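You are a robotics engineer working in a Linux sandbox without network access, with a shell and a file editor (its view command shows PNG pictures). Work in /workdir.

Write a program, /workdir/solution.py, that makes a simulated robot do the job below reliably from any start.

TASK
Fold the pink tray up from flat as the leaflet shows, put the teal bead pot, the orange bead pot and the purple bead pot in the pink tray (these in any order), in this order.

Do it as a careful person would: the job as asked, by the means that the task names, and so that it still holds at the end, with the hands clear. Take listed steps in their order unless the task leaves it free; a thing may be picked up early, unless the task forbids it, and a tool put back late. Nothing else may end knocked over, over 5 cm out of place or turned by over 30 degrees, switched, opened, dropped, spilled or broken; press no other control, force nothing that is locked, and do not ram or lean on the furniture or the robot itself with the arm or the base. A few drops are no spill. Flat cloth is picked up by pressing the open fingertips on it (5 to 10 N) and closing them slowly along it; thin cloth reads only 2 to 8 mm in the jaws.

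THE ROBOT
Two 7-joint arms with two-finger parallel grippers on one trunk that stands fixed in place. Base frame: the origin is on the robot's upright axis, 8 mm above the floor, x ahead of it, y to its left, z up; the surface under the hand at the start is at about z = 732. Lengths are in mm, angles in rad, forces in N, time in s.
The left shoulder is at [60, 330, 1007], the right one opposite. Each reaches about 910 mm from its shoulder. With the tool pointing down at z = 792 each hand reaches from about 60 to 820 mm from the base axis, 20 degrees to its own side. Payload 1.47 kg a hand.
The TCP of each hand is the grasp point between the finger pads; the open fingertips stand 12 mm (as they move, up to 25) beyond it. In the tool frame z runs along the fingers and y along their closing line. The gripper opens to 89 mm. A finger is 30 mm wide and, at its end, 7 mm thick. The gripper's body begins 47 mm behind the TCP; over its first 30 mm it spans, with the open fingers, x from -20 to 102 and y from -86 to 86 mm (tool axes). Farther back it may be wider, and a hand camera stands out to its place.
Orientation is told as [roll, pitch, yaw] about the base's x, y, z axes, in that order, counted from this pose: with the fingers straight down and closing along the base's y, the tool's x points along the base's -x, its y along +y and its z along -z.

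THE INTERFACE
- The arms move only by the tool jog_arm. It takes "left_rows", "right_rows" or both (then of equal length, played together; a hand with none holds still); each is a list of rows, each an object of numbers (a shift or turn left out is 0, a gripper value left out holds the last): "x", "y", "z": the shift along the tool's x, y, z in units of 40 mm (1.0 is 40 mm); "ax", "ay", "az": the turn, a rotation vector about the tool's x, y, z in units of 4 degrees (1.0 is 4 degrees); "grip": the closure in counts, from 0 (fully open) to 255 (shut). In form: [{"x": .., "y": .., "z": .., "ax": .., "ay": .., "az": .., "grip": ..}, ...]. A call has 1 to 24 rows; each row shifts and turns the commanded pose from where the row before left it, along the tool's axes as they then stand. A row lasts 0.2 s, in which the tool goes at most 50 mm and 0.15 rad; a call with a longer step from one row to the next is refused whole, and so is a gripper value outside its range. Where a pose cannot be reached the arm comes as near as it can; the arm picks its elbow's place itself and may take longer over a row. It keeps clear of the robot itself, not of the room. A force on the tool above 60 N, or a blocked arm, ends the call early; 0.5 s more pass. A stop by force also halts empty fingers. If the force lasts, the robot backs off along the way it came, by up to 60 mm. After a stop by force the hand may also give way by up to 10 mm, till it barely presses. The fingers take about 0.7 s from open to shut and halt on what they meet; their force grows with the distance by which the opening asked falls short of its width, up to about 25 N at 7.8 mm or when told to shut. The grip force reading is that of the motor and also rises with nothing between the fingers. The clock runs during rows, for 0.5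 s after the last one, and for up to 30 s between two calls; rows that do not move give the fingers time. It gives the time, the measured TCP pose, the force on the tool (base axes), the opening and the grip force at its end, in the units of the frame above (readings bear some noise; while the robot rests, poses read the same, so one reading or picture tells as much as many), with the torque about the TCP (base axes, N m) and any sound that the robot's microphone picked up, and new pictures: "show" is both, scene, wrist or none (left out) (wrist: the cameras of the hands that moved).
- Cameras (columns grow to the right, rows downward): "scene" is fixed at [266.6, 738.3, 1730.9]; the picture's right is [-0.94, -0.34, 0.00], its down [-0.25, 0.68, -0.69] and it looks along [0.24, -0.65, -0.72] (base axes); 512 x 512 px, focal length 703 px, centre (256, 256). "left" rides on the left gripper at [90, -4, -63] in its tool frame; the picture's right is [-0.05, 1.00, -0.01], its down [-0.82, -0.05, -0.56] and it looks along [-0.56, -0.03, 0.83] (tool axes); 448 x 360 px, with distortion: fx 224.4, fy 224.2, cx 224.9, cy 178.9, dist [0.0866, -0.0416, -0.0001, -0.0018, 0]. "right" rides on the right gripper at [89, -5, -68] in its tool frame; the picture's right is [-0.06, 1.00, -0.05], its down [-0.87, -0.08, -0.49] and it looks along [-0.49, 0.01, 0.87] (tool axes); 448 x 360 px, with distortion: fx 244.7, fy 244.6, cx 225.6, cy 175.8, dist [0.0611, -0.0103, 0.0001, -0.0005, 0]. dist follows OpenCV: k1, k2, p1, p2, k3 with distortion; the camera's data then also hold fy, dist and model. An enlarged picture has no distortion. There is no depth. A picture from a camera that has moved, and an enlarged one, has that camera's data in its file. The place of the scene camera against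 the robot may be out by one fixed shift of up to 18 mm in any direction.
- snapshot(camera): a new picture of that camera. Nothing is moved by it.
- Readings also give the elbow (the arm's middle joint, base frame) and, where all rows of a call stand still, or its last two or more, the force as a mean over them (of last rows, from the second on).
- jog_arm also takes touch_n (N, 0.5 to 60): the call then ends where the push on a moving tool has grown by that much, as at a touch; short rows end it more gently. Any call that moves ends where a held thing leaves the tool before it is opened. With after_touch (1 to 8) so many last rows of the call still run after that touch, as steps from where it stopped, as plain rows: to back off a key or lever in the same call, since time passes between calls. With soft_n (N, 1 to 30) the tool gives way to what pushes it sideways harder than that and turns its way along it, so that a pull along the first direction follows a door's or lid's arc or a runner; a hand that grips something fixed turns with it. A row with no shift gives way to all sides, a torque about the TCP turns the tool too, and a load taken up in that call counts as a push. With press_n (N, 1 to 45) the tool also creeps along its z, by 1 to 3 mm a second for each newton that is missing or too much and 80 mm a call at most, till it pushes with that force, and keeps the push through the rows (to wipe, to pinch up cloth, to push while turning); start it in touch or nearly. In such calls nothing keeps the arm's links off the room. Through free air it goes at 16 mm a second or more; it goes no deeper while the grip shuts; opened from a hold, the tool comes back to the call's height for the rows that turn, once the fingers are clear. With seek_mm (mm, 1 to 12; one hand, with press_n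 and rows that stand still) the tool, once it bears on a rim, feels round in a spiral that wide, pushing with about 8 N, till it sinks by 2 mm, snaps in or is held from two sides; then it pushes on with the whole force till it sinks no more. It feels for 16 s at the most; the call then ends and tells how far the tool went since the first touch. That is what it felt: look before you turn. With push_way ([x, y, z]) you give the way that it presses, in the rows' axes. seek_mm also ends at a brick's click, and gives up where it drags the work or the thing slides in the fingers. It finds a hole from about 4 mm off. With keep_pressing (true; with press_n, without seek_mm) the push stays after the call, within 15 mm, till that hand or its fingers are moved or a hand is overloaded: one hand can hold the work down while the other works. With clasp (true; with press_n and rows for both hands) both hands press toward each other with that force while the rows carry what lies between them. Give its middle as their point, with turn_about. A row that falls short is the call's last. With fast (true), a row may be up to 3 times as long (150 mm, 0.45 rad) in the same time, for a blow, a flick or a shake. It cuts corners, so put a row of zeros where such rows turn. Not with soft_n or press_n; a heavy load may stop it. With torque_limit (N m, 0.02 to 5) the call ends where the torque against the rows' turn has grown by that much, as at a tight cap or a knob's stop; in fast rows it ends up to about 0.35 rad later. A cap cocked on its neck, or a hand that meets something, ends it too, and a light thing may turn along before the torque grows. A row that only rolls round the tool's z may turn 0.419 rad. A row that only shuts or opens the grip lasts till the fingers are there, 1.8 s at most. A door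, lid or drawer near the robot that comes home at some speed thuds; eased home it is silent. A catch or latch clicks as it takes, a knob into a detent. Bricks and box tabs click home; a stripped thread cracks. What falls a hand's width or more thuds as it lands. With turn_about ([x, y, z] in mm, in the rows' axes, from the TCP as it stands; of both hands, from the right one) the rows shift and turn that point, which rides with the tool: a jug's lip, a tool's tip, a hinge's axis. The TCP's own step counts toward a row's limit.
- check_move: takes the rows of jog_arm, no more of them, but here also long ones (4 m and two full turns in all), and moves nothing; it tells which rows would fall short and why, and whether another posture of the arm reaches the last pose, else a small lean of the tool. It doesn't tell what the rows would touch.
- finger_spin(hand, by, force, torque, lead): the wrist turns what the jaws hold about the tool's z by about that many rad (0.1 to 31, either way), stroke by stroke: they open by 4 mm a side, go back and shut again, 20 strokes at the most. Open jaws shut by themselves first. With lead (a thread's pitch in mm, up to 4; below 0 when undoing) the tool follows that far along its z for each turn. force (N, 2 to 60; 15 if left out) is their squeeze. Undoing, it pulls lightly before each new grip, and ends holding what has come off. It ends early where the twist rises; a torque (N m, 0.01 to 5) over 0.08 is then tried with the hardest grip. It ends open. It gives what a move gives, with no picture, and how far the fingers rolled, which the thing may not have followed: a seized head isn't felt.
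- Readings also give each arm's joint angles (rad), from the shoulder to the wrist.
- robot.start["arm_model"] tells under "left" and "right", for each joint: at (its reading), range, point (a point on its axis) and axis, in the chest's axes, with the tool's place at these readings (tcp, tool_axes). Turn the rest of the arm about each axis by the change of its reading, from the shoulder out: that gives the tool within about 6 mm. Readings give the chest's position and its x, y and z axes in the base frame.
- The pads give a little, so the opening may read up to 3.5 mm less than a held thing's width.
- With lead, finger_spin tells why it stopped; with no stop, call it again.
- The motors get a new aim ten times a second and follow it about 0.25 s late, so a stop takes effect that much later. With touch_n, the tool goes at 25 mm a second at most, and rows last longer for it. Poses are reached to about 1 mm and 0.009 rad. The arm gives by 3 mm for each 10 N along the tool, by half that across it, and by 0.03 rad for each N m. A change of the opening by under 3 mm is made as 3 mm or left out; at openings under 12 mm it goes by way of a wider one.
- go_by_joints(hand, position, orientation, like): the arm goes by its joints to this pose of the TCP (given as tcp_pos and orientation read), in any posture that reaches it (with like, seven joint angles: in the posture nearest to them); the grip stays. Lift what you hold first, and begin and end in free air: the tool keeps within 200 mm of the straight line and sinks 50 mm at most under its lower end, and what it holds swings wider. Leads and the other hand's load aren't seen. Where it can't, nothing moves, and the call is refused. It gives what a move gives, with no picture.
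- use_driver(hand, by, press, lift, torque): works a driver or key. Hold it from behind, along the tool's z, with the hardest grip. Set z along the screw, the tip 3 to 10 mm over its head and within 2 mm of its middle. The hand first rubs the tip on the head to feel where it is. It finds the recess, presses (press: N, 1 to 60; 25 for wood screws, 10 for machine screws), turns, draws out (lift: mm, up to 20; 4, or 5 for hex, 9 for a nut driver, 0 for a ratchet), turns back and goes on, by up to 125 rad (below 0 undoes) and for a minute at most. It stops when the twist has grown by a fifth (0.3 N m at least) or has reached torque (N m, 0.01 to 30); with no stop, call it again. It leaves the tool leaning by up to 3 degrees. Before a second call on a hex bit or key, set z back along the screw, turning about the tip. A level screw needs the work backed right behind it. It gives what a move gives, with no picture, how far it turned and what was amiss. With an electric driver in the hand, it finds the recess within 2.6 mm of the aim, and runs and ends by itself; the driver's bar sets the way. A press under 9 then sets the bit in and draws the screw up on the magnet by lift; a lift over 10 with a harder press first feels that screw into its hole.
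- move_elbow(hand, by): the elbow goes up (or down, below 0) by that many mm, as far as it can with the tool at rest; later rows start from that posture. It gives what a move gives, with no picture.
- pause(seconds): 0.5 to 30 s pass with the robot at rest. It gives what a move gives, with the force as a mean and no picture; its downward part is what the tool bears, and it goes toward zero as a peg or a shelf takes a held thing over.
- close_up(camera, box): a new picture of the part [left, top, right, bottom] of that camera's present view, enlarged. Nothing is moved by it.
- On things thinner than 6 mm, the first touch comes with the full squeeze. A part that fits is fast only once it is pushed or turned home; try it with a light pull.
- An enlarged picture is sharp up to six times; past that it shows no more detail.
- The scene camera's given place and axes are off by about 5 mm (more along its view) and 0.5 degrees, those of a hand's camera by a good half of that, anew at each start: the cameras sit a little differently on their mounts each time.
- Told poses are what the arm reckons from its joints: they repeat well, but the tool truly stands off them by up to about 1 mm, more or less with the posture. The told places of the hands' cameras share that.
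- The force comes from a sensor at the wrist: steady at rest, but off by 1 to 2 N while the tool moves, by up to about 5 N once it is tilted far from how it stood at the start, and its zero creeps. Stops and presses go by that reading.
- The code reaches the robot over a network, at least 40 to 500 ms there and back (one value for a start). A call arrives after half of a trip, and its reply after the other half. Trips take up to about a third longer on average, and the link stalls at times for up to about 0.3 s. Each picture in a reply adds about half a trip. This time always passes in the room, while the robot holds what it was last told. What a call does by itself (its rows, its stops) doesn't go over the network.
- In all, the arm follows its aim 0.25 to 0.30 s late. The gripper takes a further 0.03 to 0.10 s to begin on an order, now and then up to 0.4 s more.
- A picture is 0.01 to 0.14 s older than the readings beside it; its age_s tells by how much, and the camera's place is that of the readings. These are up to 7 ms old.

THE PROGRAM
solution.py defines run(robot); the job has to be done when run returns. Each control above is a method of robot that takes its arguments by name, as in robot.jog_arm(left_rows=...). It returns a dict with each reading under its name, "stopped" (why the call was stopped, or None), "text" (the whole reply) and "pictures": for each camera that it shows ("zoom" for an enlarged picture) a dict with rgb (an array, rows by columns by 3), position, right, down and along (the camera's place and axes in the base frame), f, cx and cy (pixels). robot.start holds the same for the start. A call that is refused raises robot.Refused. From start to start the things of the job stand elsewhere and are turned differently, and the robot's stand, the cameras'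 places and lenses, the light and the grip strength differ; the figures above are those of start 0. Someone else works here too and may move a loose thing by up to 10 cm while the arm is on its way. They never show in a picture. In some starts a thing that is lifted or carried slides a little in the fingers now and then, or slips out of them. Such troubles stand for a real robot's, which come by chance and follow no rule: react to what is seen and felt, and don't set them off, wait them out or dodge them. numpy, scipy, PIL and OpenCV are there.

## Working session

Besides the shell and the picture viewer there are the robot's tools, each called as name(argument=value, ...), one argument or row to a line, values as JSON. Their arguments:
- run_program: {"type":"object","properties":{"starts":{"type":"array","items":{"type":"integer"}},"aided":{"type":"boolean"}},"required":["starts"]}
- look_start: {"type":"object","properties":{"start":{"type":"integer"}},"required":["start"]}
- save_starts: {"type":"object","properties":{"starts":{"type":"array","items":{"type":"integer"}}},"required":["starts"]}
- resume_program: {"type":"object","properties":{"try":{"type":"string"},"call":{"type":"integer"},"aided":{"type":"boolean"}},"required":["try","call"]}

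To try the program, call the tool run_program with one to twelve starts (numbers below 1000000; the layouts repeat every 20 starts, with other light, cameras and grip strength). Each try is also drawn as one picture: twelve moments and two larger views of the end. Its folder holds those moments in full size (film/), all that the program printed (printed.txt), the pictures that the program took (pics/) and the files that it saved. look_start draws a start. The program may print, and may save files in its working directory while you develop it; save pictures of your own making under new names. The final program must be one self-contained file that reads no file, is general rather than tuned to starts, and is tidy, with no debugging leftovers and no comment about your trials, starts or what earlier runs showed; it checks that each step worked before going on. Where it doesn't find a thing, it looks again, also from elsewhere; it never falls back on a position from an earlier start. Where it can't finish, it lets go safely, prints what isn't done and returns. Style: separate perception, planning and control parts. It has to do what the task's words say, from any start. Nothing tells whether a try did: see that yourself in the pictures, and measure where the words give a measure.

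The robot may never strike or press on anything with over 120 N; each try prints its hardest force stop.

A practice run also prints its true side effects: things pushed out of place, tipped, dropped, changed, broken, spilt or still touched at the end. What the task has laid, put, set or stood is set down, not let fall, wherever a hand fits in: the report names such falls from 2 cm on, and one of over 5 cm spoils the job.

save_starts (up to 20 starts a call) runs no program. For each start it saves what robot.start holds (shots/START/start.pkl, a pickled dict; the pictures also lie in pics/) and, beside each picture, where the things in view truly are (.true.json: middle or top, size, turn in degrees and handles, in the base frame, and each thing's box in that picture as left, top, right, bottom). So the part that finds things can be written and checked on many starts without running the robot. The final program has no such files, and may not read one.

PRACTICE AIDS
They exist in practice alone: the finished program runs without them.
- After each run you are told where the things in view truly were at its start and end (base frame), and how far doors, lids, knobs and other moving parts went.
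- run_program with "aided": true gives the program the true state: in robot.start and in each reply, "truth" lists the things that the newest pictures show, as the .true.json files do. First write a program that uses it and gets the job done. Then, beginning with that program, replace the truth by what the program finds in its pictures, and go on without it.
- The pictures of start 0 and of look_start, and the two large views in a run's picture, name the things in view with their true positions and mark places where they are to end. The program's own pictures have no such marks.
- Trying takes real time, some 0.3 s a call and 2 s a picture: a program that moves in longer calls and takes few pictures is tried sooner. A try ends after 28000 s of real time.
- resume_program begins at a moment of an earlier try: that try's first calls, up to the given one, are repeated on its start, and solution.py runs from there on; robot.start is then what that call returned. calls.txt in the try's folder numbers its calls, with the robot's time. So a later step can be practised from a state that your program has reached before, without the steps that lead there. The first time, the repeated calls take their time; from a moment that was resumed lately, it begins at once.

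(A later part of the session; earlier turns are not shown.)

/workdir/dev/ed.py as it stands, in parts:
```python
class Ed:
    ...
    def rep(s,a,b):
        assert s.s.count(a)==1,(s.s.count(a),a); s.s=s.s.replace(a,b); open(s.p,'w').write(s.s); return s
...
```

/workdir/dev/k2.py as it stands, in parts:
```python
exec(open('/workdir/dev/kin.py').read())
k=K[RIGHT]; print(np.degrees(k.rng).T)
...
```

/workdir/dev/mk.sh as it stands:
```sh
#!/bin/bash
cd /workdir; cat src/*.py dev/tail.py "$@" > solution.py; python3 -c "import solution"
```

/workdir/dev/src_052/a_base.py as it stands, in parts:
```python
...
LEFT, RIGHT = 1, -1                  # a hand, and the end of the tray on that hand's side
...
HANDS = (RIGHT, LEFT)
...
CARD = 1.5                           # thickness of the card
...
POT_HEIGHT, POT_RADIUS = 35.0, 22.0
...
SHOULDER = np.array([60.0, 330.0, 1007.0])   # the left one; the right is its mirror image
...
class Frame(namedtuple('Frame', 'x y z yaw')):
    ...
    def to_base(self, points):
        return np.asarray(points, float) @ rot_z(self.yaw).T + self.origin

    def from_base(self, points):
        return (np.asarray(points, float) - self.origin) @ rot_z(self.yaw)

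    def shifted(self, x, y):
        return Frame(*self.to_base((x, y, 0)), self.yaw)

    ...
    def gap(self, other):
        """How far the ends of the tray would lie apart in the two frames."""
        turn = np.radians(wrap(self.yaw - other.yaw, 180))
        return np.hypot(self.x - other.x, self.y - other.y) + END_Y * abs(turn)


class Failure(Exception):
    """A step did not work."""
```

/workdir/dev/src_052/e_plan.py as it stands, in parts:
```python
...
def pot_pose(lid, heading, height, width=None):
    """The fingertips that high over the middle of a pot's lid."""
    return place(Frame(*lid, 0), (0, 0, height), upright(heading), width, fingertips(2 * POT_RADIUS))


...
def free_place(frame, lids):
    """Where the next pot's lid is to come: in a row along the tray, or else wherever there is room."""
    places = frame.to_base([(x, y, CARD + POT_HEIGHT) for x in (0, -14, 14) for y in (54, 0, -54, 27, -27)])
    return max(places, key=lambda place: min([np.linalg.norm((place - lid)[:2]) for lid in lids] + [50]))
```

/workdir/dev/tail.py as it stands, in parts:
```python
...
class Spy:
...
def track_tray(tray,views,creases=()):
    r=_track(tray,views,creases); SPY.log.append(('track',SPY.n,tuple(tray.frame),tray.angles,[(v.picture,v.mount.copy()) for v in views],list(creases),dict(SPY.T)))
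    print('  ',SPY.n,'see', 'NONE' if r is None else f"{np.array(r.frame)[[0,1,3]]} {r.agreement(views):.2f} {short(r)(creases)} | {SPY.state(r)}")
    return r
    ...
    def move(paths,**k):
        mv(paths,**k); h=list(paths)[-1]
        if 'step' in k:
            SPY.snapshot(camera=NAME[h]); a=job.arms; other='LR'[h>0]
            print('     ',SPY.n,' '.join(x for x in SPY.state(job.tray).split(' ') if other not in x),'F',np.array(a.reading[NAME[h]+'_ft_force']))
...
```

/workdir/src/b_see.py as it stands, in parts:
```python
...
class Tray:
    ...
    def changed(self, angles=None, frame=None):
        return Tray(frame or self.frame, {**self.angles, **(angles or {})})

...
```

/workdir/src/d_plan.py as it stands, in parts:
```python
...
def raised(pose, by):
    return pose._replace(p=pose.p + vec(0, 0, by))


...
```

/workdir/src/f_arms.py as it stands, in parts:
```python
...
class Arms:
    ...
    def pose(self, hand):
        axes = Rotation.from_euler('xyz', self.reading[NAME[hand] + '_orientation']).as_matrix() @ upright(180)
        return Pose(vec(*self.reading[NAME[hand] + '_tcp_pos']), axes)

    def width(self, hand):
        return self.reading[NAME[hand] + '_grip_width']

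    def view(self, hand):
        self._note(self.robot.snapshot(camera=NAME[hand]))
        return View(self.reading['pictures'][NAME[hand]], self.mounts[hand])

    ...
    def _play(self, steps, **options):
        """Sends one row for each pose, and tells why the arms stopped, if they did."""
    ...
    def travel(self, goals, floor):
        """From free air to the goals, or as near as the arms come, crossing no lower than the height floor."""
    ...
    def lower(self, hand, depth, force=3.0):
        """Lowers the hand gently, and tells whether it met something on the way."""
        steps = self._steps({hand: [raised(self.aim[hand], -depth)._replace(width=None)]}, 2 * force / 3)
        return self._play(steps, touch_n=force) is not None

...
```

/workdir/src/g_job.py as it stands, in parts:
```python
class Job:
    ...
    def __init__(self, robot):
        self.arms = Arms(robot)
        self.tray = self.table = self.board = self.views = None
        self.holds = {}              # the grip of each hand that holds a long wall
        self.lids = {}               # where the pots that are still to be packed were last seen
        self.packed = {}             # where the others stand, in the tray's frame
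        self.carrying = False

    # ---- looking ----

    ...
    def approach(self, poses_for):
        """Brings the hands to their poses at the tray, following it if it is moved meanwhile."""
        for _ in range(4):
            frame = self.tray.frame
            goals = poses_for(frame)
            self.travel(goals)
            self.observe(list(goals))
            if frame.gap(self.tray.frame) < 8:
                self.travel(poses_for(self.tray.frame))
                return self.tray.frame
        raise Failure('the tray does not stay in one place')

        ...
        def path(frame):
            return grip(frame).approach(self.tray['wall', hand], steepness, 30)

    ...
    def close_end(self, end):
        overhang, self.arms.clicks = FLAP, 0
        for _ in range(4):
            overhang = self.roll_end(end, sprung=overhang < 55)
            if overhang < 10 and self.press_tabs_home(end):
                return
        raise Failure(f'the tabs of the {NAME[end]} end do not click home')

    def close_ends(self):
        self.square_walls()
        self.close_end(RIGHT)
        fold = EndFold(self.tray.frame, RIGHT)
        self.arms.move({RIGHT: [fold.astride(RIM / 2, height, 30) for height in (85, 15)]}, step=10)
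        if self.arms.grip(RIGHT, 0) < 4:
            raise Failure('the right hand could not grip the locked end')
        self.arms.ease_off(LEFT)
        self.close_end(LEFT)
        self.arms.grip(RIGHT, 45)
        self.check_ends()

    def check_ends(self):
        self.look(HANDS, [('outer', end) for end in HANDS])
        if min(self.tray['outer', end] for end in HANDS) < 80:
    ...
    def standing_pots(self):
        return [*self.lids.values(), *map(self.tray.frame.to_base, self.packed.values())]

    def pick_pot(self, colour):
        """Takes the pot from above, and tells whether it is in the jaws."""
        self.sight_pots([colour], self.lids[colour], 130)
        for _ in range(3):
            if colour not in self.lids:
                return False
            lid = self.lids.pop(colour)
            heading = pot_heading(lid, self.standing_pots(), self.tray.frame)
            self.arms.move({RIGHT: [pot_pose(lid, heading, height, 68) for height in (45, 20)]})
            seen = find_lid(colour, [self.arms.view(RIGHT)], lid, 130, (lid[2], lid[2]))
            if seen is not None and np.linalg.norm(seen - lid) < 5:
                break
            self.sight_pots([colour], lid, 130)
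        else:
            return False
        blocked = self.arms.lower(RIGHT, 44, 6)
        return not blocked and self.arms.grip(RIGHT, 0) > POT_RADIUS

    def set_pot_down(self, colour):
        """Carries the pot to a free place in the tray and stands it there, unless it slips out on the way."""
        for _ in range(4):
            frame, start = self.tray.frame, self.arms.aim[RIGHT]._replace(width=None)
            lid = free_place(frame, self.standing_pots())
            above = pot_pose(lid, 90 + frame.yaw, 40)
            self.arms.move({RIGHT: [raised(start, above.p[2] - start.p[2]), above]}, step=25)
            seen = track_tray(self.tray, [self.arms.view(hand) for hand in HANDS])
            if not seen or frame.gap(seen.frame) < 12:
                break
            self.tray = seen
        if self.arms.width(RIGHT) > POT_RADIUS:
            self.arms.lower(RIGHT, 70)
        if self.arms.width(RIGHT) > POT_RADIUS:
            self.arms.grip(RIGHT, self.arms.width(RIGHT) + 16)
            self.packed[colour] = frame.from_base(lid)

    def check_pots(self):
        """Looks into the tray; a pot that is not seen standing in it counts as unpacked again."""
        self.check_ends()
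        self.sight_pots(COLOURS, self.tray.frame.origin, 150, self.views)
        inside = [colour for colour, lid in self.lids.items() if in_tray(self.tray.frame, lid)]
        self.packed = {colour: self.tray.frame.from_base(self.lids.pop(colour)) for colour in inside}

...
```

```bash
cd /workdir && cat src/b_see.py src/c_see.py; ls runs 2>/dev/null | tail -20; ls
```

```text
# ======================================================================================
# Perception
# ======================================================================================

class View:
    """A picture from a hand camera, with its camera model and its colour classes."""

    def __init__(self, picture, mount):
        self.picture = picture
        self.mount = mount           # shift and turn of the camera on its bracket; shared per hand
        self.rgb = cv2.GaussianBlur(np.asarray(picture['rgb'], np.float32), (0, 0), 0.7) + 4
        self.height, self.width = self.rgb.shape[:2]
        self._classify()

    def _classify(self):
        red, green, blue = np.moveaxis(self.rgb, 2, 0)
        redness, blueness = np.log(red / green), np.log(blue / green)
        burnt = red > 253            # overexposed, so redder than it reads
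        grey = (green > 70) & ~burnt & (np.abs(redness) < 0.14) & (np.abs(blueness) < 0.2)
        if grey.any():               # colours count from the table's, which takes out the cast
            redness -= np.median(redness[grey])
            blueness -= np.median(blueness[grey])
        self.table_level = np.median(green[grey]) if grey.any() else 150.0
        self.redness, self.blueness = redness, blueness
        self.dark = self.rgb.max(axis=2) < 0.45 * self.table_level
        self.pink = (~self.dark & (redness > np.where(burnt, 0.07, 0.11))
                     & (blueness > -0.35 * redness) & (blueness < 0.6 * redness))
        self.neutral = ~self.dark & ~self.pink & (np.hypot(redness, blueness) < 0.11)
        self.wood = ~self.dark & (redness > 0.05) & (blueness < -0.2)
        self.vote = np.where(self.pink, 1, np.where(self.dark | burnt & self.neutral, 0, -1)).astype(np.float32)

    def placement(self):
        """The camera's position, and its axes as rows."""
        axes = np.array([self.picture[key] for key in ('right', 'down', 'along')], float)
        position = np.array(self.picture['position'], float) + self.mount[:3] @ axes
        return position, cv2.Rodrigues(np.radians(self.mount[3:]))[0] @ axes

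    def project(self, points):
        """Pixels of base-frame points; those far outside the view stay outside the picture."""
        position, axes = self.placement()
        local = (np.asarray(points, float) - position) @ axes.T
        depth = np.maximum(local[..., 2], 1e-3)
        x, y = np.clip(local[..., 0] / depth, -8, 8), np.clip(local[..., 1] / depth, -8, 8)
        k1, k2, p1, p2, k3 = self.picture.get('dist', (0, 0, 0, 0, 0))
        r2 = np.minimum(x * x + y * y, 2.0)
        radial = 1 + r2 * (k1 + r2 * (k2 + r2 * k3))
        u = x * radial + 2 * p1 * x * y + p2 * (r2 + 2 * x * x)
        v = y * radial + p1 * (r2 + 2 * y * y) + 2 * p2 * x * y
        f = self.picture['f']
        return np.stack([self.picture['cx'] + f * u, self.picture['cy'] + self.picture.get('fy', f) * v], -1) - 0.5

    def contains(self, pixels, margin=0):
        return np.all((pixels >= margin) & (pixels <= vec(self.width, self.height) - 1 - margin), axis=-1)

    def sample(self, image, pixels, outside=0.0):
        coordinates = [pixels[..., 1], pixels[..., 0]]
        return ndimage.map_coordinates(np.asarray(image, np.float32), coordinates, order=1, cval=outside)


class Tray:
    """The tray's frame and the angles of its creases (0 is flat, 90 is folded).

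    Creases are named ('wall', wall), ('ear', wall, end), ('outer', end) and ('roll', end), which
    stands for each of the two along the top of an end. 'page' is how far the base is turned up
    while the far wall lies on the table.
    """

    def __init__(self, frame, angles=None):
        self.frame = frame
        self.angles = dict(angles or {})

    def __getitem__(self, crease):
        return self.angles.get(crease, 0.0)

    def changed(self, angles=None, frame=None):
        return Tray(frame or self.frame, {**self.angles, **(angles or {})})

    def panels(self):
        """The corners of each panel's middle plane, in the base frame."""
        def panel(origin, u, v, corners):
            return origin + np.array(corners, float) @ np.array([u, v])

        def strip(root, tip, length):
            return [(-root, 0), (root, 0), (tip, length), (-tip, length)]

        across, along = vec(1, 0, 0), vec(0, 1, 0)
        found = {'base': panel(vec(0, -END_Y, 0), across, along, strip(WALL_X, WALL_X, 2 * END_Y))}
        for wall in WALLS:
            angle = self['wall', wall] + (self['page'] if wall == FAR else 0)
            up, inward = vec(wall * cos(angle), 0, sin(angle)), vec(-wall * sin(angle), 0, cos(angle))
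            found['wall', wall] = panel(vec(wall * WALL_X, 0, 0), along, up, strip(EAR_Y, EAR_Y, WALL))
            for end in HANDS:
                angle = self['ear', wall, end]
                found['ear', wall, end] = panel(
                    vec(wall * WALL_X, end * EAR_Y, 0), end * cos(angle) * along + sin(angle) * inward, up, EAR)
        for end in HANDS:
            origin, angle = vec(0, end * END_Y, 0), self['outer', end]
            for name, shape in (('outer', (59, 59, WALL)), ('rim', (56, 56, RIM)), ('inner', (56, 53.5, INNER))):
                way = vec(0, end * cos(angle), sin(angle))
                found[name, end] = panel(origin, across, way, strip(*shape))
                origin, angle = origin + shape[2] * way, angle + self['roll', end]
        spine = vec(WALL_X, 0, 0)
        return {name: self.frame.to_base((corners - spine) @ rot_y(self['page']).T + spine + vec(0, 0, CARD / 2))
                for name, corners in found.items()}

    def edges(self, eye):
        """Both ends of every edge of the faces that are turned to the eye."""
        starts, ends = [], []
        for corners in self.panels().values():
            normal = np.cross(corners[1] - corners[0], corners[2] - corners[1])
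            normal *= np.sign(normal @ (eye - corners[0])) / np.linalg.norm(normal)
            face = corners + normal * CARD / 2
            starts.append(face)
            ends.append(np.roll(face, -1, axis=0))
        return np.vstack(starts), np.vstack(ends)

    def silhouette(self, view):
        mask = np.zeros((view.height, view.width), np.uint8)
        steps = np.linspace(0, 1, 4, endpoint=False)[None, :, None]
        for corners in self.panels().values():
            outline = corners[:, None] + steps * (np.roll(corners, -1, axis=0) - corners)[:, None]
            cv2.fillPoly(mask, [np.round(view.project(outline.reshape(-1, 3)) * 8).astype(np.int32)], 1, shift=3)
        return mask

    def agreement(self, views):
        """The share of the visible silhouette that is pink."""
        votes = np.concatenate([view.vote[self.silhouette(view) > 0] for view in views])
        return (votes > 0).sum() / max((votes != 0).sum(), 500)


def search_tray(tray, views, reach, turn):
    """The place, on a coarse grid round the tray's, where most of its panels cover pink."""
    points = []
    for corners in tray.panels().values():
        middle, sides = corners.mean(axis=0), (corners + np.roll(corners, 1, axis=0)) / 2
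        points += [middle[None], middle + 0.85 * (corners - middle), middle + 0.85 * (sides - middle)]
    points = tray.frame.from_base(np.vstack(points))
    steps = np.arange(-reach, reach + 1, 6.0)
    shifts = np.array([(x, y, 0) for x in steps for y in steps])
    best = (-np.inf, None)
    for yaw in tray.frame.yaw + np.arange(-turn, turn + 1, 3.0):
        placed = tray.frame._replace(yaw=yaw).to_base(points) + shifts[:, None]
        score = sum(view.sample(view.vote, view.project(placed)).sum(axis=1) for view in views)
        if score.max() > best[0]:
            best = (score.max(), Frame(*(tray.frame.origin + shifts[score.argmax()]), wrap(yaw, 180)))
    return tray.changed(frame=best[1])


def match_outline(tray, view, reach):
    """Pairs points on the model's outline with the nearest pink-to-ground step in the picture.

    Gives each point's edge and share along it, and the pixel found with the outline's normal.
    """
    starts, ends = tray.edges(view.placement()[0])
    counts = (np.linalg.norm(ends - starts, axis=1) / 6).astype(int)
    edge = np.repeat(np.arange(len(counts)), counts)
    share = np.concatenate([(np.arange(n) + 1) / (n + 1) for n in counts])[:, None]
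    way = (ends - starts)[edge]
    pixel = view.project(starts[edge] + share * way)
    tangent = view.project(starts[edge] + (share + 0.01) * way) - pixel
    normal = tangent[:, ::-1] * vec(1, -1) / (np.linalg.norm(tangent, axis=1, keepdims=True) + 1e-9)
    mask = tray.silhouette(view)
    ahead, behind = (view.sample(mask, pixel + side * 4 * normal) > 0.5 for side in (1, -1))
    normal[ahead] *= -1
    offsets = np.arange(-reach - 1, reach + 1.1, 0.25)
    profile = view.sample(view.redness, pixel[:, None] + offsets[:, None] * normal[:, None])
    drop = -ndimage.gaussian_filter1d(profile, 3, axis=1, order=1, mode='nearest')
    peak = np.argmax(drop * (1 - 0.3 * np.abs(offsets) / reach), axis=1)
    found = pixel + (offsets[peak, None] - 0.25) * normal          # the brighter pink bleeds outward
    keep = ((ahead != behind) & view.contains(pixel, reach + 2) & (np.abs(offsets[peak]) < reach)
            & (view.sample(view.pink, found - 3 * normal) > 0.5)
            & (view.sample(view.neutral, found + 4 * normal) > 0.5))
    return edge[keep], share[keep], found[keep], normal[keep]


def fit_tray(tray, views, creases=(), height=False, mounts=()):
    """Fits the tray's place and the named creases to its outline in the views.

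    The table's height and the cameras' mounts (changed in place) can be fitted along with them.
    """
    spread = np.r_[30, 30, 15 if height else 1e-3, 10, [25] * len(creases), ([2, 2, 6] + [0.3] * 3) * len(mounts)]
    prior = np.r_[tray.frame, [tray[crease] for crease in creases], np.zeros(6 * len(mounts))]
    values = np.concatenate([prior[:4 + len(creases)], *mounts])

    def build(values):
        for mount, fitted in zip(mounts, values[4 + len(creases):].reshape(-1, 6)):
            mount[:] = fitted
        return tray.changed(dict(zip(creases, values[4:])), Frame(*values[:4]))

    def misfit(values):
        model, parts = build(values), []
        for view, (edge, share, found, normal) in zip(views, matches):
            starts, ends = model.edges(view.placement()[0])
            pixel = view.project(starts[edge] + share * (ends - starts)[edge])
            parts.append(np.sum((pixel - found) * normal, axis=1))
        return np.concatenate(parts)

    for reach in (14, 10, 7, 5, 3, 3):
        matches = [match_outline(build(values), view, reach) for view in views]
        error = misfit(values)
        slope = np.array([(misfit(values + step) - error) * 1e3 for step in np.diag(spread * 1e-3)]).T
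        step = np.zeros(len(values))
        for scale in (reach, reach / 2, reach / 4):      # reweighted, so that stray matches drop out
            weight = 0.3 / (1 + ((error + slope @ step) / scale) ** 2)
            step = -np.linalg.solve(slope.T * weight @ slope + np.eye(len(values)),
                                    slope.T * weight @ error + (values - prior) / spread)
        values = values + step * spread
    return build(values)


def table_grid(x_range, y_range, z, cell):
    x, y = np.meshgrid(np.arange(*x_range, cell), np.arange(*y_range, cell), indexing='ij')
    return np.stack([x, y, np.full(x.shape, z)], -1)


def find_blank(views, table_z):
    """The flat blank, searched for all over the table; None if it isn't in the views."""
    grid = table_grid((150, 900), (-450, 650), table_z, 5.0)
    votes = sum(view.sample(view.vote, view.project(grid)) for view in views)
    density = ndimage.gaussian_filter(votes, 10)
    x, y, _ = grid[np.unravel_index(density.argmax(), density.shape)]
    tray = search_tray(Tray(Frame(x, y, table_z, 0.0)), views, 84, 90)
    tray = fit_tray(fit_tray(tray, views, height=True), views, height=True)
    return tray if tray.agreement(views) > 0.75 else None


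def search_angle(tray, views, crease):
    """The angle of a crease at which the tray covers the most pink; in doubt, the one it has."""
    def score(angle):
        option = tray.changed({crease: angle})
        return sum(view.vote[option.silhouette(view) > 0].sum() for view in views) - 1.5 * abs(angle - tray[crease])
    return tray.changed({crease: max([tray[crease], *range(0, 91, 6)], key=score)})


def track_tray(tray, views, creases=()):
    """The tray as the views show it, starting from how it stood last; None if it isn't there."""
    def fit(guess):
        guess = fit_tray(guess, views)
        for crease in creases:
            guess = search_angle(guess, views, crease)
        return fit_tray(guess, views, creases)

    found = fit(tray)
    if found.agreement(views) < 0.96 or found.frame.gap(tray.frame) > 10:
        searched = fit(search_tray(tray, views, 120, 45))
        if searched.agreement(views) > found.agreement(views) + 0.01:
            found = searched
    return found if found.agreement(views) > 0.7 else None



def find_overhang(view, frame, end):
    """How far card stands out beyond an end of the tray, in a view from above that end."""
    grid = table_grid((-40, 41), (END_Y + 2, END_Y + 80), 30, 2.0) * (1, end, 1)
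    votes = view.sample(view.vote, view.project(frame.to_base(grid)))
    return 2.0 * np.sum(votes.sum(axis=0) > 5)

class TableMap:
    """How far each spot of the table is from the things on it, and from its near edge."""
    CORNER, SIZE, CELL = vec(100, -400), vec(900, 1000), 3.0

    def __init__(self, blank, views):
        grid = table_grid(*zip(self.CORNER, self.CORNER + self.SIZE), blank.frame.z, self.CELL)
        seen, bare = np.zeros((2, *grid.shape[:2]))
        for view in views:
            pixels = view.project(grid)
            seen += view.sample(~ndimage.binary_dilation(view.dark, iterations=4), pixels)
            bare += view.sample(self._bare_table(blank, view), pixels)
        free = ndimage.median_filter(bare > np.maximum(0.4 * seen, 0.5), 7)
        edge = np.where(free.any(axis=0), free.argmax(axis=0), 0)
        middle = int((blank.frame.y - self.CORNER[1]) / self.CELL)
        columns = np.arange(middle - 50, middle + 50)
        slope, offset, *_ = theilslopes(edge[columns], columns)
        inset = (np.arange(len(free))[:, None] - offset - slope * np.arange(len(edge))) * self.CELL
        taken = ~free & (inset > 12)
        self.inset = inset
        self.distance = (ndimage.distance_transform_edt(~taken) - ndimage.distance_transform_edt(taken)) * self.CELL

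    @staticmethod
    def _bare_table(blank, view):
        """The blank, and the even grey areas that border on it."""
        slope = ndimage.gaussian_gradient_magnitude(np.log(view.rgb.sum(axis=2)), 1.0)
        areas, _ = ndimage.label((slope < 0.012) & ~view.dark & (np.hypot(view.redness, view.blueness) < 0.14))
        card = blank.silhouette(view) > 0
        border = areas[ndimage.binary_dilation(card, iterations=10) & ~card & (areas > 0)]
        table = np.isin(areas, np.flatnonzero(np.bincount(border, minlength=1) > 0.15 * len(border)))
        card = ndimage.binary_dilation(card, iterations=2) & ~view.wood & ~view.dark
        return cv2.morphologyEx((table | card).astype(np.uint8), cv2.MORPH_CLOSE, np.ones((9, 9)))

    def _read(self, field, points):
        cells = (np.asarray(points)[..., :2] - self.CORNER) / self.CELL
        return ndimage.map_coordinates(field, np.moveaxis(cells, -1, 0), order=1, mode='nearest')

    def to_things(self, points):
        return self._read(self.distance, points)

    def to_edge(self, points):
        return self._read(self.inset, points)


Board = namedtuple('Board', 'middle axis half_length half_width')


def largest_area(mask):
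    areas, count = ndimage.label(mask)
    return areas == 1 + np.bincount(areas.ravel())[1:].argmax() if count else mask


def find_board(table, views, table_z):
    """The wooden board that the pots stand on; None if it isn't in the views."""
    grid = table_grid((150, 900), (-520, 300), table_z + BOARD, 2.0)
    votes = 0
    for view in views:
        votes = votes + view.sample(1.0 * view.wood - 1.0 * (view.neutral | view.pink), view.project(grid))
    wood = ndimage.binary_opening((votes > 0.5) & (table.to_edge(grid) > 8), iterations=2)
    points = grid[largest_area(ndimage.binary_closing(wood, iterations=12))][:, :2]
    if len(points) < 1500:
        return None
    middle, sides, angle = cv2.minAreaRect(points.astype(np.float32))
    angle += 90 * (sides[1] > sides[0])
    return Board(vec(*middle, table_z), vec(cos(angle % 180), sin(angle % 180), 0), max(sides) / 2, min(sides) / 2)


def label_tint(view, colour):
    """How strongly each pixel has the colour of that pot's label, and where the hue is right."""
    red, blue = view.redness, view.blueness
    if colour == 'teal':
        return -red, (blue > 0.5 * red) & (blue < -0.4 * red) & ~view.dark
    if colour == 'purple':
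        return 1.4 * blue, (red > 0.3 * blue) & (red < 1.6 * blue) & ~view.dark
    return (red - blue) / 2, view.wood & (view.rgb[..., 0] > 0.8 * view.table_level)


def tinted_spots(tints, views, near, reach, heights):
    """The spots most like a label: one for each strength of tint, since wood is a weak orange too."""
    distance = np.hypot(*np.mgrid[-24:25:2, -24:25:2])
    label, rim = distance < 16, (distance > 20) & (distance < 24)
    best = dict.fromkeys((0.22, 0.3, 0.38, 0.46), (0.3, None))
    for height in np.arange(heights[0], heights[1] + 1, 3.0):
        grid = table_grid(near[0] + vec(-reach, reach), near[1] + vec(-reach, reach), height, 2.0)
        samples, seen = [], 0
        for view, tint in zip(views, tints):
            pixels = view.project(grid)
            samples.append(view.sample(tint, pixels))
            seen = seen + view.sample(~view.dark, pixels)
        for level in best:
            cover = (np.array(samples) > level).sum(axis=0) / np.maximum(seen, 1)
            score = cv2.filter2D(cover, -1, label / label.sum() - rim / rim.sum(), borderType=cv2.BORDER_REPLICATE)
            if score.max() > best[level][0]:
                best[level] = (score.max(), grid[np.unravel_index(score.argmax(), score.shape)])
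    return [spot for _, spot in best.values() if spot is not None]


def fit_label(tints, views, spot, heights):
    """The middle of the level circle near the spot across which the tint drops, and by how much it does all round."""
    spokes = np.array([(cos(angle), sin(angle), 0) for angle in range(0, 360, 8)])

    def middle(circle):
        return vec(*circle[:2], np.clip(circle[2], *heights))

    def drops(circle, margin):
        rings = middle(circle) + (np.clip(circle[3], 14, 21) + vec(margin, -margin))[:, None, None] * spokes
        for view, tint in zip(views, tints):
            pixels = view.project(rings)
            yield from np.diff(view.sample(tint, pixels), axis=0)[0][view.sample(~view.dark, pixels[1]) > 0.5]

    starts = [np.r_[spot, radius] + np.vstack([np.zeros(4), np.eye(4)]) for radius in (16, 18)]
    fits = [minimize(lambda circle: -np.tanh(4 * vec(*drops(circle, 1.2))).sum(), start[0], method='Nelder-Mead',
                     options={'initial_simplex': start, 'xatol': 0.1, 'fatol': 0.05}) for start in starts]
    circle = min(fits, key=lambda fit: fit.fun).x
    edge = list(drops(circle, 1.8))
    return middle(circle), np.percentile(edge, 25) if len(edge) > 30 else 0.0


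def find_lid(colour, views, near, reach, heights):
    """The middle of that pot's lid, within reach of near and between the heights; None if it isn't there."""
    tints, hues = zip(*(label_tint(view, colour) for view in views))
    spots = tinted_spots(np.multiply(tints, hues), views, near, reach, heights)
    lid, edge = max((fit_label(tints, views, spot, heights) for spot in spots), key=lambda fit: fit[1], default=(None, 0))
    return lid if edge > 0.06 else None
063_start130
063_start131
063_start135
063_start136
064_start127
065_start0
066_start128
066_start129
066_start132
066_start133
066_start134
066_start137
066_start138
066_start139
066_start147
066_start152
066_start158
066_start159
067_start138
068_start138
dev
pics
runs
shots
solution.py
src
start0
```

```bash
cd /workdir && for s in 139 159; do echo == $s; grep -v '^ *$' runs/066_start$s/printed.txt | tail -32 | cut -c1-160; done; grep -v '^ *$' runs/066_start137/printed.txt | cut -c1-160
```

```text
== 139
   273 roll_end 1 2.0 err[ 0.1 -1.2  0.3] efL90 efR90 enL90 enR90 iL95 iR92 oL89 oR90 tL84 tR88 wn88
  SOUND 275 heard: click, click
   275 feel_level 1 8.6 
   277 press_tabs_home 1 1 
   284 see [471.6 211.4   3.3] 0.96 oR90 oL93 | err[-0.4 -0.6  0.3] efL90 efR90 enL90 enR90 iL91 iR92 oL89 oR89 tL88 tR88 wf89
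284 pack_pots
   295 lid teal [ 467.  -222.2  796.2] [ 0.  -1.2 -0.8]
   295 lid orange [ 468.3 -126.6  796. ] [ 0.3 -1.6 -1. ]
   295 lid purple [465.2 -59.4 796.1] [-0.8 -1.4 -0.9]
295 pick_pot purple
   303 lid purple [465.7 -58.9 796.6] [-0.3 -0.9 -0.4]
   305 lid purple [465.9 -58.4 796.6] [-0.1 -0.4 -0.4]
   307 grip -1 39.6 
307 set_pot_down purple
   310 see [471.3 212.1   3.7] 0.76  | err[-0.7  0.1  0.7] efL90 enL90 enR90 iL91 iR92 oL89 oR89 tL88 tR88 wf89 wn89
314 pick_pot orange
   322 lid orange [ 468.5 -126.1  796.7] [ 0.5 -1.1 -0.3]
   324 lid orange [ 468.4 -125.9  796.7] [ 0.4 -0.9 -0.3]
   326 grip -1 39.6 
326 set_pot_down orange
   329 see [468.7 211.6   3.9] 0.72  | err[-2.3 -0.4 -0.1] efR90 enL90 enR90 iL91 iR92 oL89 oR89 tL88 tR88 wf89 wn89
334 pick_pot teal
   342 lid teal [ 467.3 -221.1  797.4] [ 0.3 -0.1  0.4]
   344 lid teal [ 467.1 -220.6  797.4] [0.1 0.4 0.4]
   346 grip -1 39.6 
346 set_pot_down teal
   349 see [468.9 211.2   3.4] 0.77  | err[-2.1 -0.8 -0.6] efL90 efR90 enR90 iL91 iR92 oL89 oR89 tL88 tR88 wf89 wn89
   359 see [471.  211.4   3.6] 0.82 oR89 oL93 | err[-0.  -0.6 -0.4] efL90 efR90 enL90 enR90 iL91 iR92 oL89 oR89 tL88 tR88 wf89
   359 lid teal [476.  156.7 787.3] [-0.  -1.3  0.3]
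   359 lid orange [471.3 212.  786.9] [ 0.3 -1.  -0.1]
   359 lid purple [458.8 263.2 787.1] [ 0.8 -0.8  0.1]
The tray is folded and the three pots are in it.
== 159
   202 see [476. 220.   4.] 0.98 oL3 | err[ 1.  1. -0.] efL74 efR76 enL74 enR80 oR36 wf71 wn86
   213 see [477.  220.4   4.5] 0.97 oL39 | err[2.  1.4 0.5] efL74 efR76 enL81 enR78 oR31 wf67 wn86
213 square_walls
   215 see [475.  219.8   3.8] 0.97 wn87 wf66 | err[-0.   0.8 -0.2] efL74 efR76 enL81 enR78 oR31 wf67 wn86
   220 feel_level 1 9.3 
   228 see [475.  216.4   4.4] 0.99 wn88 wf87 | err[ 1.  -2.6  0.4] efL88 efR76 enL82 enR78 oL34 wf86 wn87
228 close_end -1
   230 see [475.3 217.2   4.3] 0.99 oR26 | err[ 1.3 -1.8  0.3] efL88 efR76 enL82 enR78 oL34 wf86 wn87
   241 grip -1 6.5 
   246 roll_end -1 0.0 err[ 1.3 -1.8  0.3] efL88 efR90 enL83 enR90 iR99 oL30 oR89 tR80 wf89
  SOUND 248 heard: click, click
   248 feel_level -1 8.4 
   250 press_tabs_home -1 1 
   252 grip -1 6.5 
253 close_end 1
   257 see [475.1 216.3   4.2] 0.99 oL30 | err[ 1.1 -0.7  0.2] efL83 efR90 enL83 enR90 iR92 oR90 tR89 wf89 wn88
   268 grip 1 6.5 
   273 roll_end 1 2.0 err[ 1.1 -0.7  0.2] efL90 efR90 enL90 enR90 iL98 iR92 oL89 oR90 tL81 tR89 wf89
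  SOUND 275 heard: click, click
   275 feel_level 1 8.6 
   277 press_tabs_home 1 1 
   284 see [474.8 217.5   4.4] 0.99 oR91 oL91 | err[0.8 0.5 0.4] efL90 efR90 enL90 enR90 iL90 iR92 oL89 oR89 tL89 tR89 wf89
284 pack_pots
   295 lid teal [ 468.4 -221.   797.3] [ 1.4 -0.   0.3]
   295 lid orange [ 469.7 -125.3  797.4] [ 1.7 -0.3  0.4]
   295 lid purple [466.3 -53.  799.1] [ 1.3 -0.   2.1]
295 pick_pot purple
   303 lid purple [466.3 -53.4 798.1] [ 1.3 -0.4  1.1]
   305 lid purple [466.2 -53.5 798.1] [ 1.2 -0.5  1.1]
   307 grip -1 39.6 
307 set_pot_down purple
Stopped: the right hand fell short of its goal. Not done: put the pots in.
   11 see [455.1 107.6 -25. ] 0.94  | err[2.1 4.6 2. ] 
   13 see [452.9  95.5 -24.7] 0.96  | err[-0.1 -7.5  2.3] 
   15 see [455.2 107.5 -25.1] 0.94  | err[2.2 4.5 1.9] 
   17 see [453.3  96.  -24.8] 0.95  | err[ 0.3 -7.   2.2] 
Stopped: the tray does not stay in one place. Not done: find the flat tray; fold up the long walls; fold in the left ears; fold in the right ears; raise the rig
```

```bash
cd /workdir && ls runs/066_start139 runs/066_start139/film; for d in runs/063_* runs/066_*; do echo -n "${d#runs/} "; grep -B30 pack_pots $d/printed.txt | grep ' see ' | tail -1 | cut -c1-60; done
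```

```text
runs/066_start139:
calls.txt
film
film.png
pics
printed.txt
solution.py
views.pkl

runs/066_start139/film:
00_0s.png
01_25s.png
02_58s.png
03_84s.png
04_108s.png
05_141s.png
06_199s.png
07_248s.png
08_312s.png
09_385s.png
10_527s.png
11_593s.png
063_start120    288 see [473.4  90.1   0.9] 0.98 oR88 oL92 | err[-0.6  1.
063_start121    313 see [381.2 159.3   0.1] 0.99 oR88 oL90 | err[-0.8  0.
063_start122    285 see [471.4 126.8  -0.6] 0.97 oR91 oL93 | err[-0.6  0.
063_start123    281 see [478.8 126.9   0.2] 0.98 oR87 oL90 | err[-0.2 -0.
063_start124    281 see [444.4 146.2   2.5] 0.95 oR89 oL90 | err[-0.6  0.
063_start125    281 see [427.3 182.4   1.6] 0.98 oR91 oL93 | err[-0.7  0.
063_start126    284 see [500.1 139.   -1.6] 0.98 oR86 oL91 | err[1.1 0.  
063_start127 063_start130    287 see [473.   58.5   0.9] 0.98 oR90 oL92 | err[-0.  -0.
063_start131    282 see [408.2 190.7   3.3] 0.98 oR92 oL91 | err[-0.8 -1.
063_start135    282 see [456.9 184.4  -2.7] 0.98 oR94 oL93 | err[-0.1  1.
063_start136    341 see [511.4 101.1  -0.6] 0.98 oR86 oL91 | err[ 0.4  0.
066_start128    282 see [415.1 117.    1. ] 0.97 oR89 oL87 | err[ 0.1  1.
066_start129    281 see [476.6  71.    1.2] 0.97 oR88 oL90 | err[-0.4 -2.
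066_start132    281 see [471.4 109.7   3.4] 0.98 oR88 oL92 | err[-0.6 -0.
066_start133    282 see [477.  119.3  -1. ] 0.97 oR90 oL90 | err[-1.   0.
066_start134    282 see [474.5 141.1   0.6] 0.98 oR88 oL92 | err[-0.5  0.
066_start137 066_start138    312 see [419.  102.3   2.4] 0.97 oR93 oL93 | err[-1.  -0.
066_start139    284 see [471.6 211.4   3.3] 0.96 oR90 oL93 | err[-0.4 -0.
066_start147    283 see [491.7 114.7   1.6] 0.98 oR91 oL92 | err[-0.3 -0.
066_start152    282 see [462.8 114.3   2.6] 0.98 oR88 oL91 | err[-0.2  0.
066_start158    312 see [424.8 103.5   0.9] 0.99 oR90 oL92 | err[ 0.8 -0.
066_start159    284 see [474.8 217.5   4.4] 0.99 oR91 oL91 | err[0.8 0.5 
```

```bash
cd /workdir && cat > dev/e1.py <<'EOF'
import sys; sys.path.insert(0,'/workdir/dev')
from ed import Ed
g=Ed('g')
g.rep('''        for _ in range(4):
            frame = self.tray.frame
            goals = poses_for(frame)''','''        for tolerance in (8, 8, 10, 14, 20, 30):
            frame = self.tray.frame
            goals = poses_for(frame)''')
g.rep('if frame.gap(self.tray.frame) < 8:','if frame.gap(self.tray.frame) < tolerance:')
g.rep('''        self.close_end(LEFT)
        self.arms.grip(RIGHT, 45)
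''','''        self.close_end(LEFT)
        nearer, grip = filling_place(self.tray.frame), self.arms.aim[RIGHT]
        self.arms.move({RIGHT: [grip._replace(p=grip.p + nearer.origin - self.tray.frame.origin)]}, step=8)
        self.tray = self.tray.changed(frame=nearer)
        self.arms.grip(RIGHT, 45)
''')
g.rep('''        self.carrying = False

''','''        self.taken_at = None         # where the right hand took the pot that it is carrying

''')
s=open('/workdir/src/g_job.py').read()
a=s.index('    def set_pot_down'); b=s.index('    def check_pots')
g.rep(s[a:b],'''    def holds_pot(self):
        return self.arms.width(RIGHT) > POT_RADIUS

    def set_pot_down(self, colour):
        """Carries the pot to a free place in the tray and stands it there, unless it slips out on the way."""
        blocked = []
        for _ in range(5):
            frame, start = self.tray.frame, self.arms.aim[RIGHT]._replace(width=None)
            lid = free_place(frame, self.standing_pots() + blocked)
            above = pot_pose(lid, 90 + frame.yaw, 40)
            self.arms.move({RIGHT: [raised(start, above.p[2] - start.p[2]), above]}, step=25)
            self.tray = track_tray(self.tray, [self.arms.view(hand) for hand in HANDS]) or self.tray
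            if self.holds_pot() and frame.gap(self.tray.frame) > 12:
                continue
            landed = self.holds_pot() and self.arms.lower(RIGHT, 72)
            if not self.holds_pot():
                return
            if landed and above.p[2] - self.arms.pose(RIGHT).p[2] > 40:
                self.arms.grip(RIGHT, self.arms.width(RIGHT) + 16)
                self.packed[colour] = frame.from_base(lid)
                return
            blocked.append(lid)
        raise Failure(f'the {colour} pot does not come down on the floor of the tray')

''')
g.rep('return not blocked and self.arms.grip(RIGHT, 0) > POT_RADIUS','return not blocked and self.arms.grip(RIGHT, 0) > POT_RADIUS')
EOF
cat dev/ed.py; grep -n "set_pot_down" -A3 runs/066_start152/printed.txt | head -20; grep -n "^3[01][0-9]" runs/066_start139/calls.txt | cut -c1-200 | head -16
```

```text
class Ed:
    def __init__(s,n):
        import glob; s.p=glob.glob(f'/workdir/src/{n}_*.py')[0]; s.s=open(s.p).read()
    def rep(s,a,b):
        assert s.s.count(a)==1,(s.s.count(a),a); s.s=s.s.replace(a,b); open(s.p,'w').write(s.s); return s
    def between(s,a,b,new):
        assert s.s.count(a)==1,(s.s.count(a),a); i=s.s.index(a); j=s.s.index(b,i) if b else len(s.s); s.s=s.s[:i]+new+s.s[j:]; open(s.p,'w').write(s.s); return s
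78:305 set_pot_down purple
79-   308 see [463.8 114.9   2.5] 0.81  | err[ 0.8  0.9 -0.5] efL90 efR90 enL90 iL90 iR91 oL89 oR89 tL89 tR89 wf89 wn89
80-313 pick_pot orange
81-   321 lid orange [ 526.  -256.5  794. ] [1.  0.5 1. ]
--
84:325 set_pot_down orange
85-   328 see [464.  114.5   2.5] 0.72  | err[ 1.   0.5 -0.5] efL90 enL90 enR90 iL90 iR91 oL89 oR89 tL89 tR89 wf89 wn89
86-333 pick_pot teal
87-   341 lid teal [ 507.7 -327.7  794.1] [0.7 0.3 1.1]
--
90:345 set_pot_down teal
91-  STOP 346 stopped in row 7 (right hand): the held thing left the tool; the commanded pose is now the
92-   349 see [464.1 114.9   3. ] 0.84  | err[1.1 0.9 0. ] efR90 enL90 enR90 iL90 iR91 oL89 oR89 tL89 tR89 wf89 wn89
93-   359 lid teal [ 484.2 -261.   793.1] [1.2 0.  0.1]
--
98:371 set_pot_down teal
99-   374 see [464.  114.8   3. ] 0.77  | err[ 1.   0.8 -0. ] efR90 enL90 enR90 iL90 iR91 oL89 oR89 tL89 tR89 wf89 wn89
100-   384 see [462.7 114.1   2.5] 0.81 oR87 oL89 | err[-0.3  0.1 -0.5] efL90 efR90 enL90 enR90 iL90 iR91 oL89 oR89 tL89 tR89 wf89
101-   384 lid teal [465.3  59.4 783.2] [ 0.3 -0.6  1.2]
300:300 500.8 s jog_arm
301:301 502.0 s go_by_joints
302:302 502.8 s jog_arm
303:303 502.9 s snapshot
304:304 504.4 s jog_arm
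305:305 504.6 s snapshot
306:306 507.5 s jog_arm
307:307 509.2 s jog_arm
308:308 513.5 s jog_arm
309:309 513.6 s snapshot
310:310 513.8 s snapshot
311:311 516.6 s jog_arm
312:312 517.8 s jog_arm
313:313 518.8 s jog_arm
314:314 519.6 s jog_arm
315:315 520.6 s jog_arm
```

```bash
cd /workdir && python3 - <<'EOF'
s=open('dev/e1.py').read()
s=s.replace('''            self.tray = track_tray(self.tray, [self.arms.view(hand) for hand in HANDS]) or self.tray
            if self.holds_pot() and frame.gap(self.tray.frame) > 12:
                continue
''','''            seen = track_tray(self.tray, [self.arms.view(hand) for hand in HANDS])
            if seen and frame.gap(seen.frame) > 12:
                self.tray = seen
                continue
''')
s+='''
g.rep("""                self.carrying = True
                self.set_pot_down(colour)
                self.carrying = False
""","""                self.taken_at = self.arms.pose(RIGHT)
                self.set_pot_down(colour)
                self.taken_at = None
""")
g.rep("""        if self.carrying:
            self.arms.lower(RIGHT, 80)
""","""        if self.taken_at and self.holds_pot():
            self.travel({RIGHT: raised(self.taken_at, 45)})
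            self.arms.lower(RIGHT, 55)
""")
g.rep("Lets go of whatever is held, low over the table, and lifts both hands away.","Puts back a pot that is still held, lets go of the card, and lifts both hands away.")
e=Ed('e')
e.rep("(-220, -180, -140, 180, 220)","(-235, -205, -175, -140, 180, 220)")
e.rep("""def watch_pose(frame):""","""def filling_place(frame):
    \\"\\"\\"The tray drawn into the space that its right flap has left, till the right hand reaches all of it.\\"\\"\\"
    for distance in range(0, 91, 10):
        nearer = frame.shifted(0, -distance)
        if np.hypot(*(nearer.to_base((0, POT_SPACING, 0)) - SHOULDER * (1, RIGHT, 1))[:2]) < 680:
            break
    return nearer


def watch_pose(frame):""")
e.rep("""    places = frame.to_base([(x, y, CARD + POT_HEIGHT) for x in (0, -14, 14) for y in (54, 0, -54, 27, -27)])
""","""    places = frame.to_base([(x, y * POT_SPACING, CARD + POT_HEIGHT) for x in (0, -14, 14) for y in (1, 0, -1, 0.5, -0.5)])
""")
Ed('a').rep("POT_HEIGHT, POT_RADIUS = 35.0, 22.0\\n","POT_HEIGHT, POT_RADIUS = 35.0, 22.0\\nPOT_SPACING = 54.0                   # from pot to pot in the tray\\n")
Ed('f').rep("return self._play(steps, touch_n=force) is not None","return self._play(steps, touch_n=force) not in (None, self.OUT_OF_REACH)")
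'''
exec(s)
EOF
dev/mk.sh && echo ok
```

```text
ok
```

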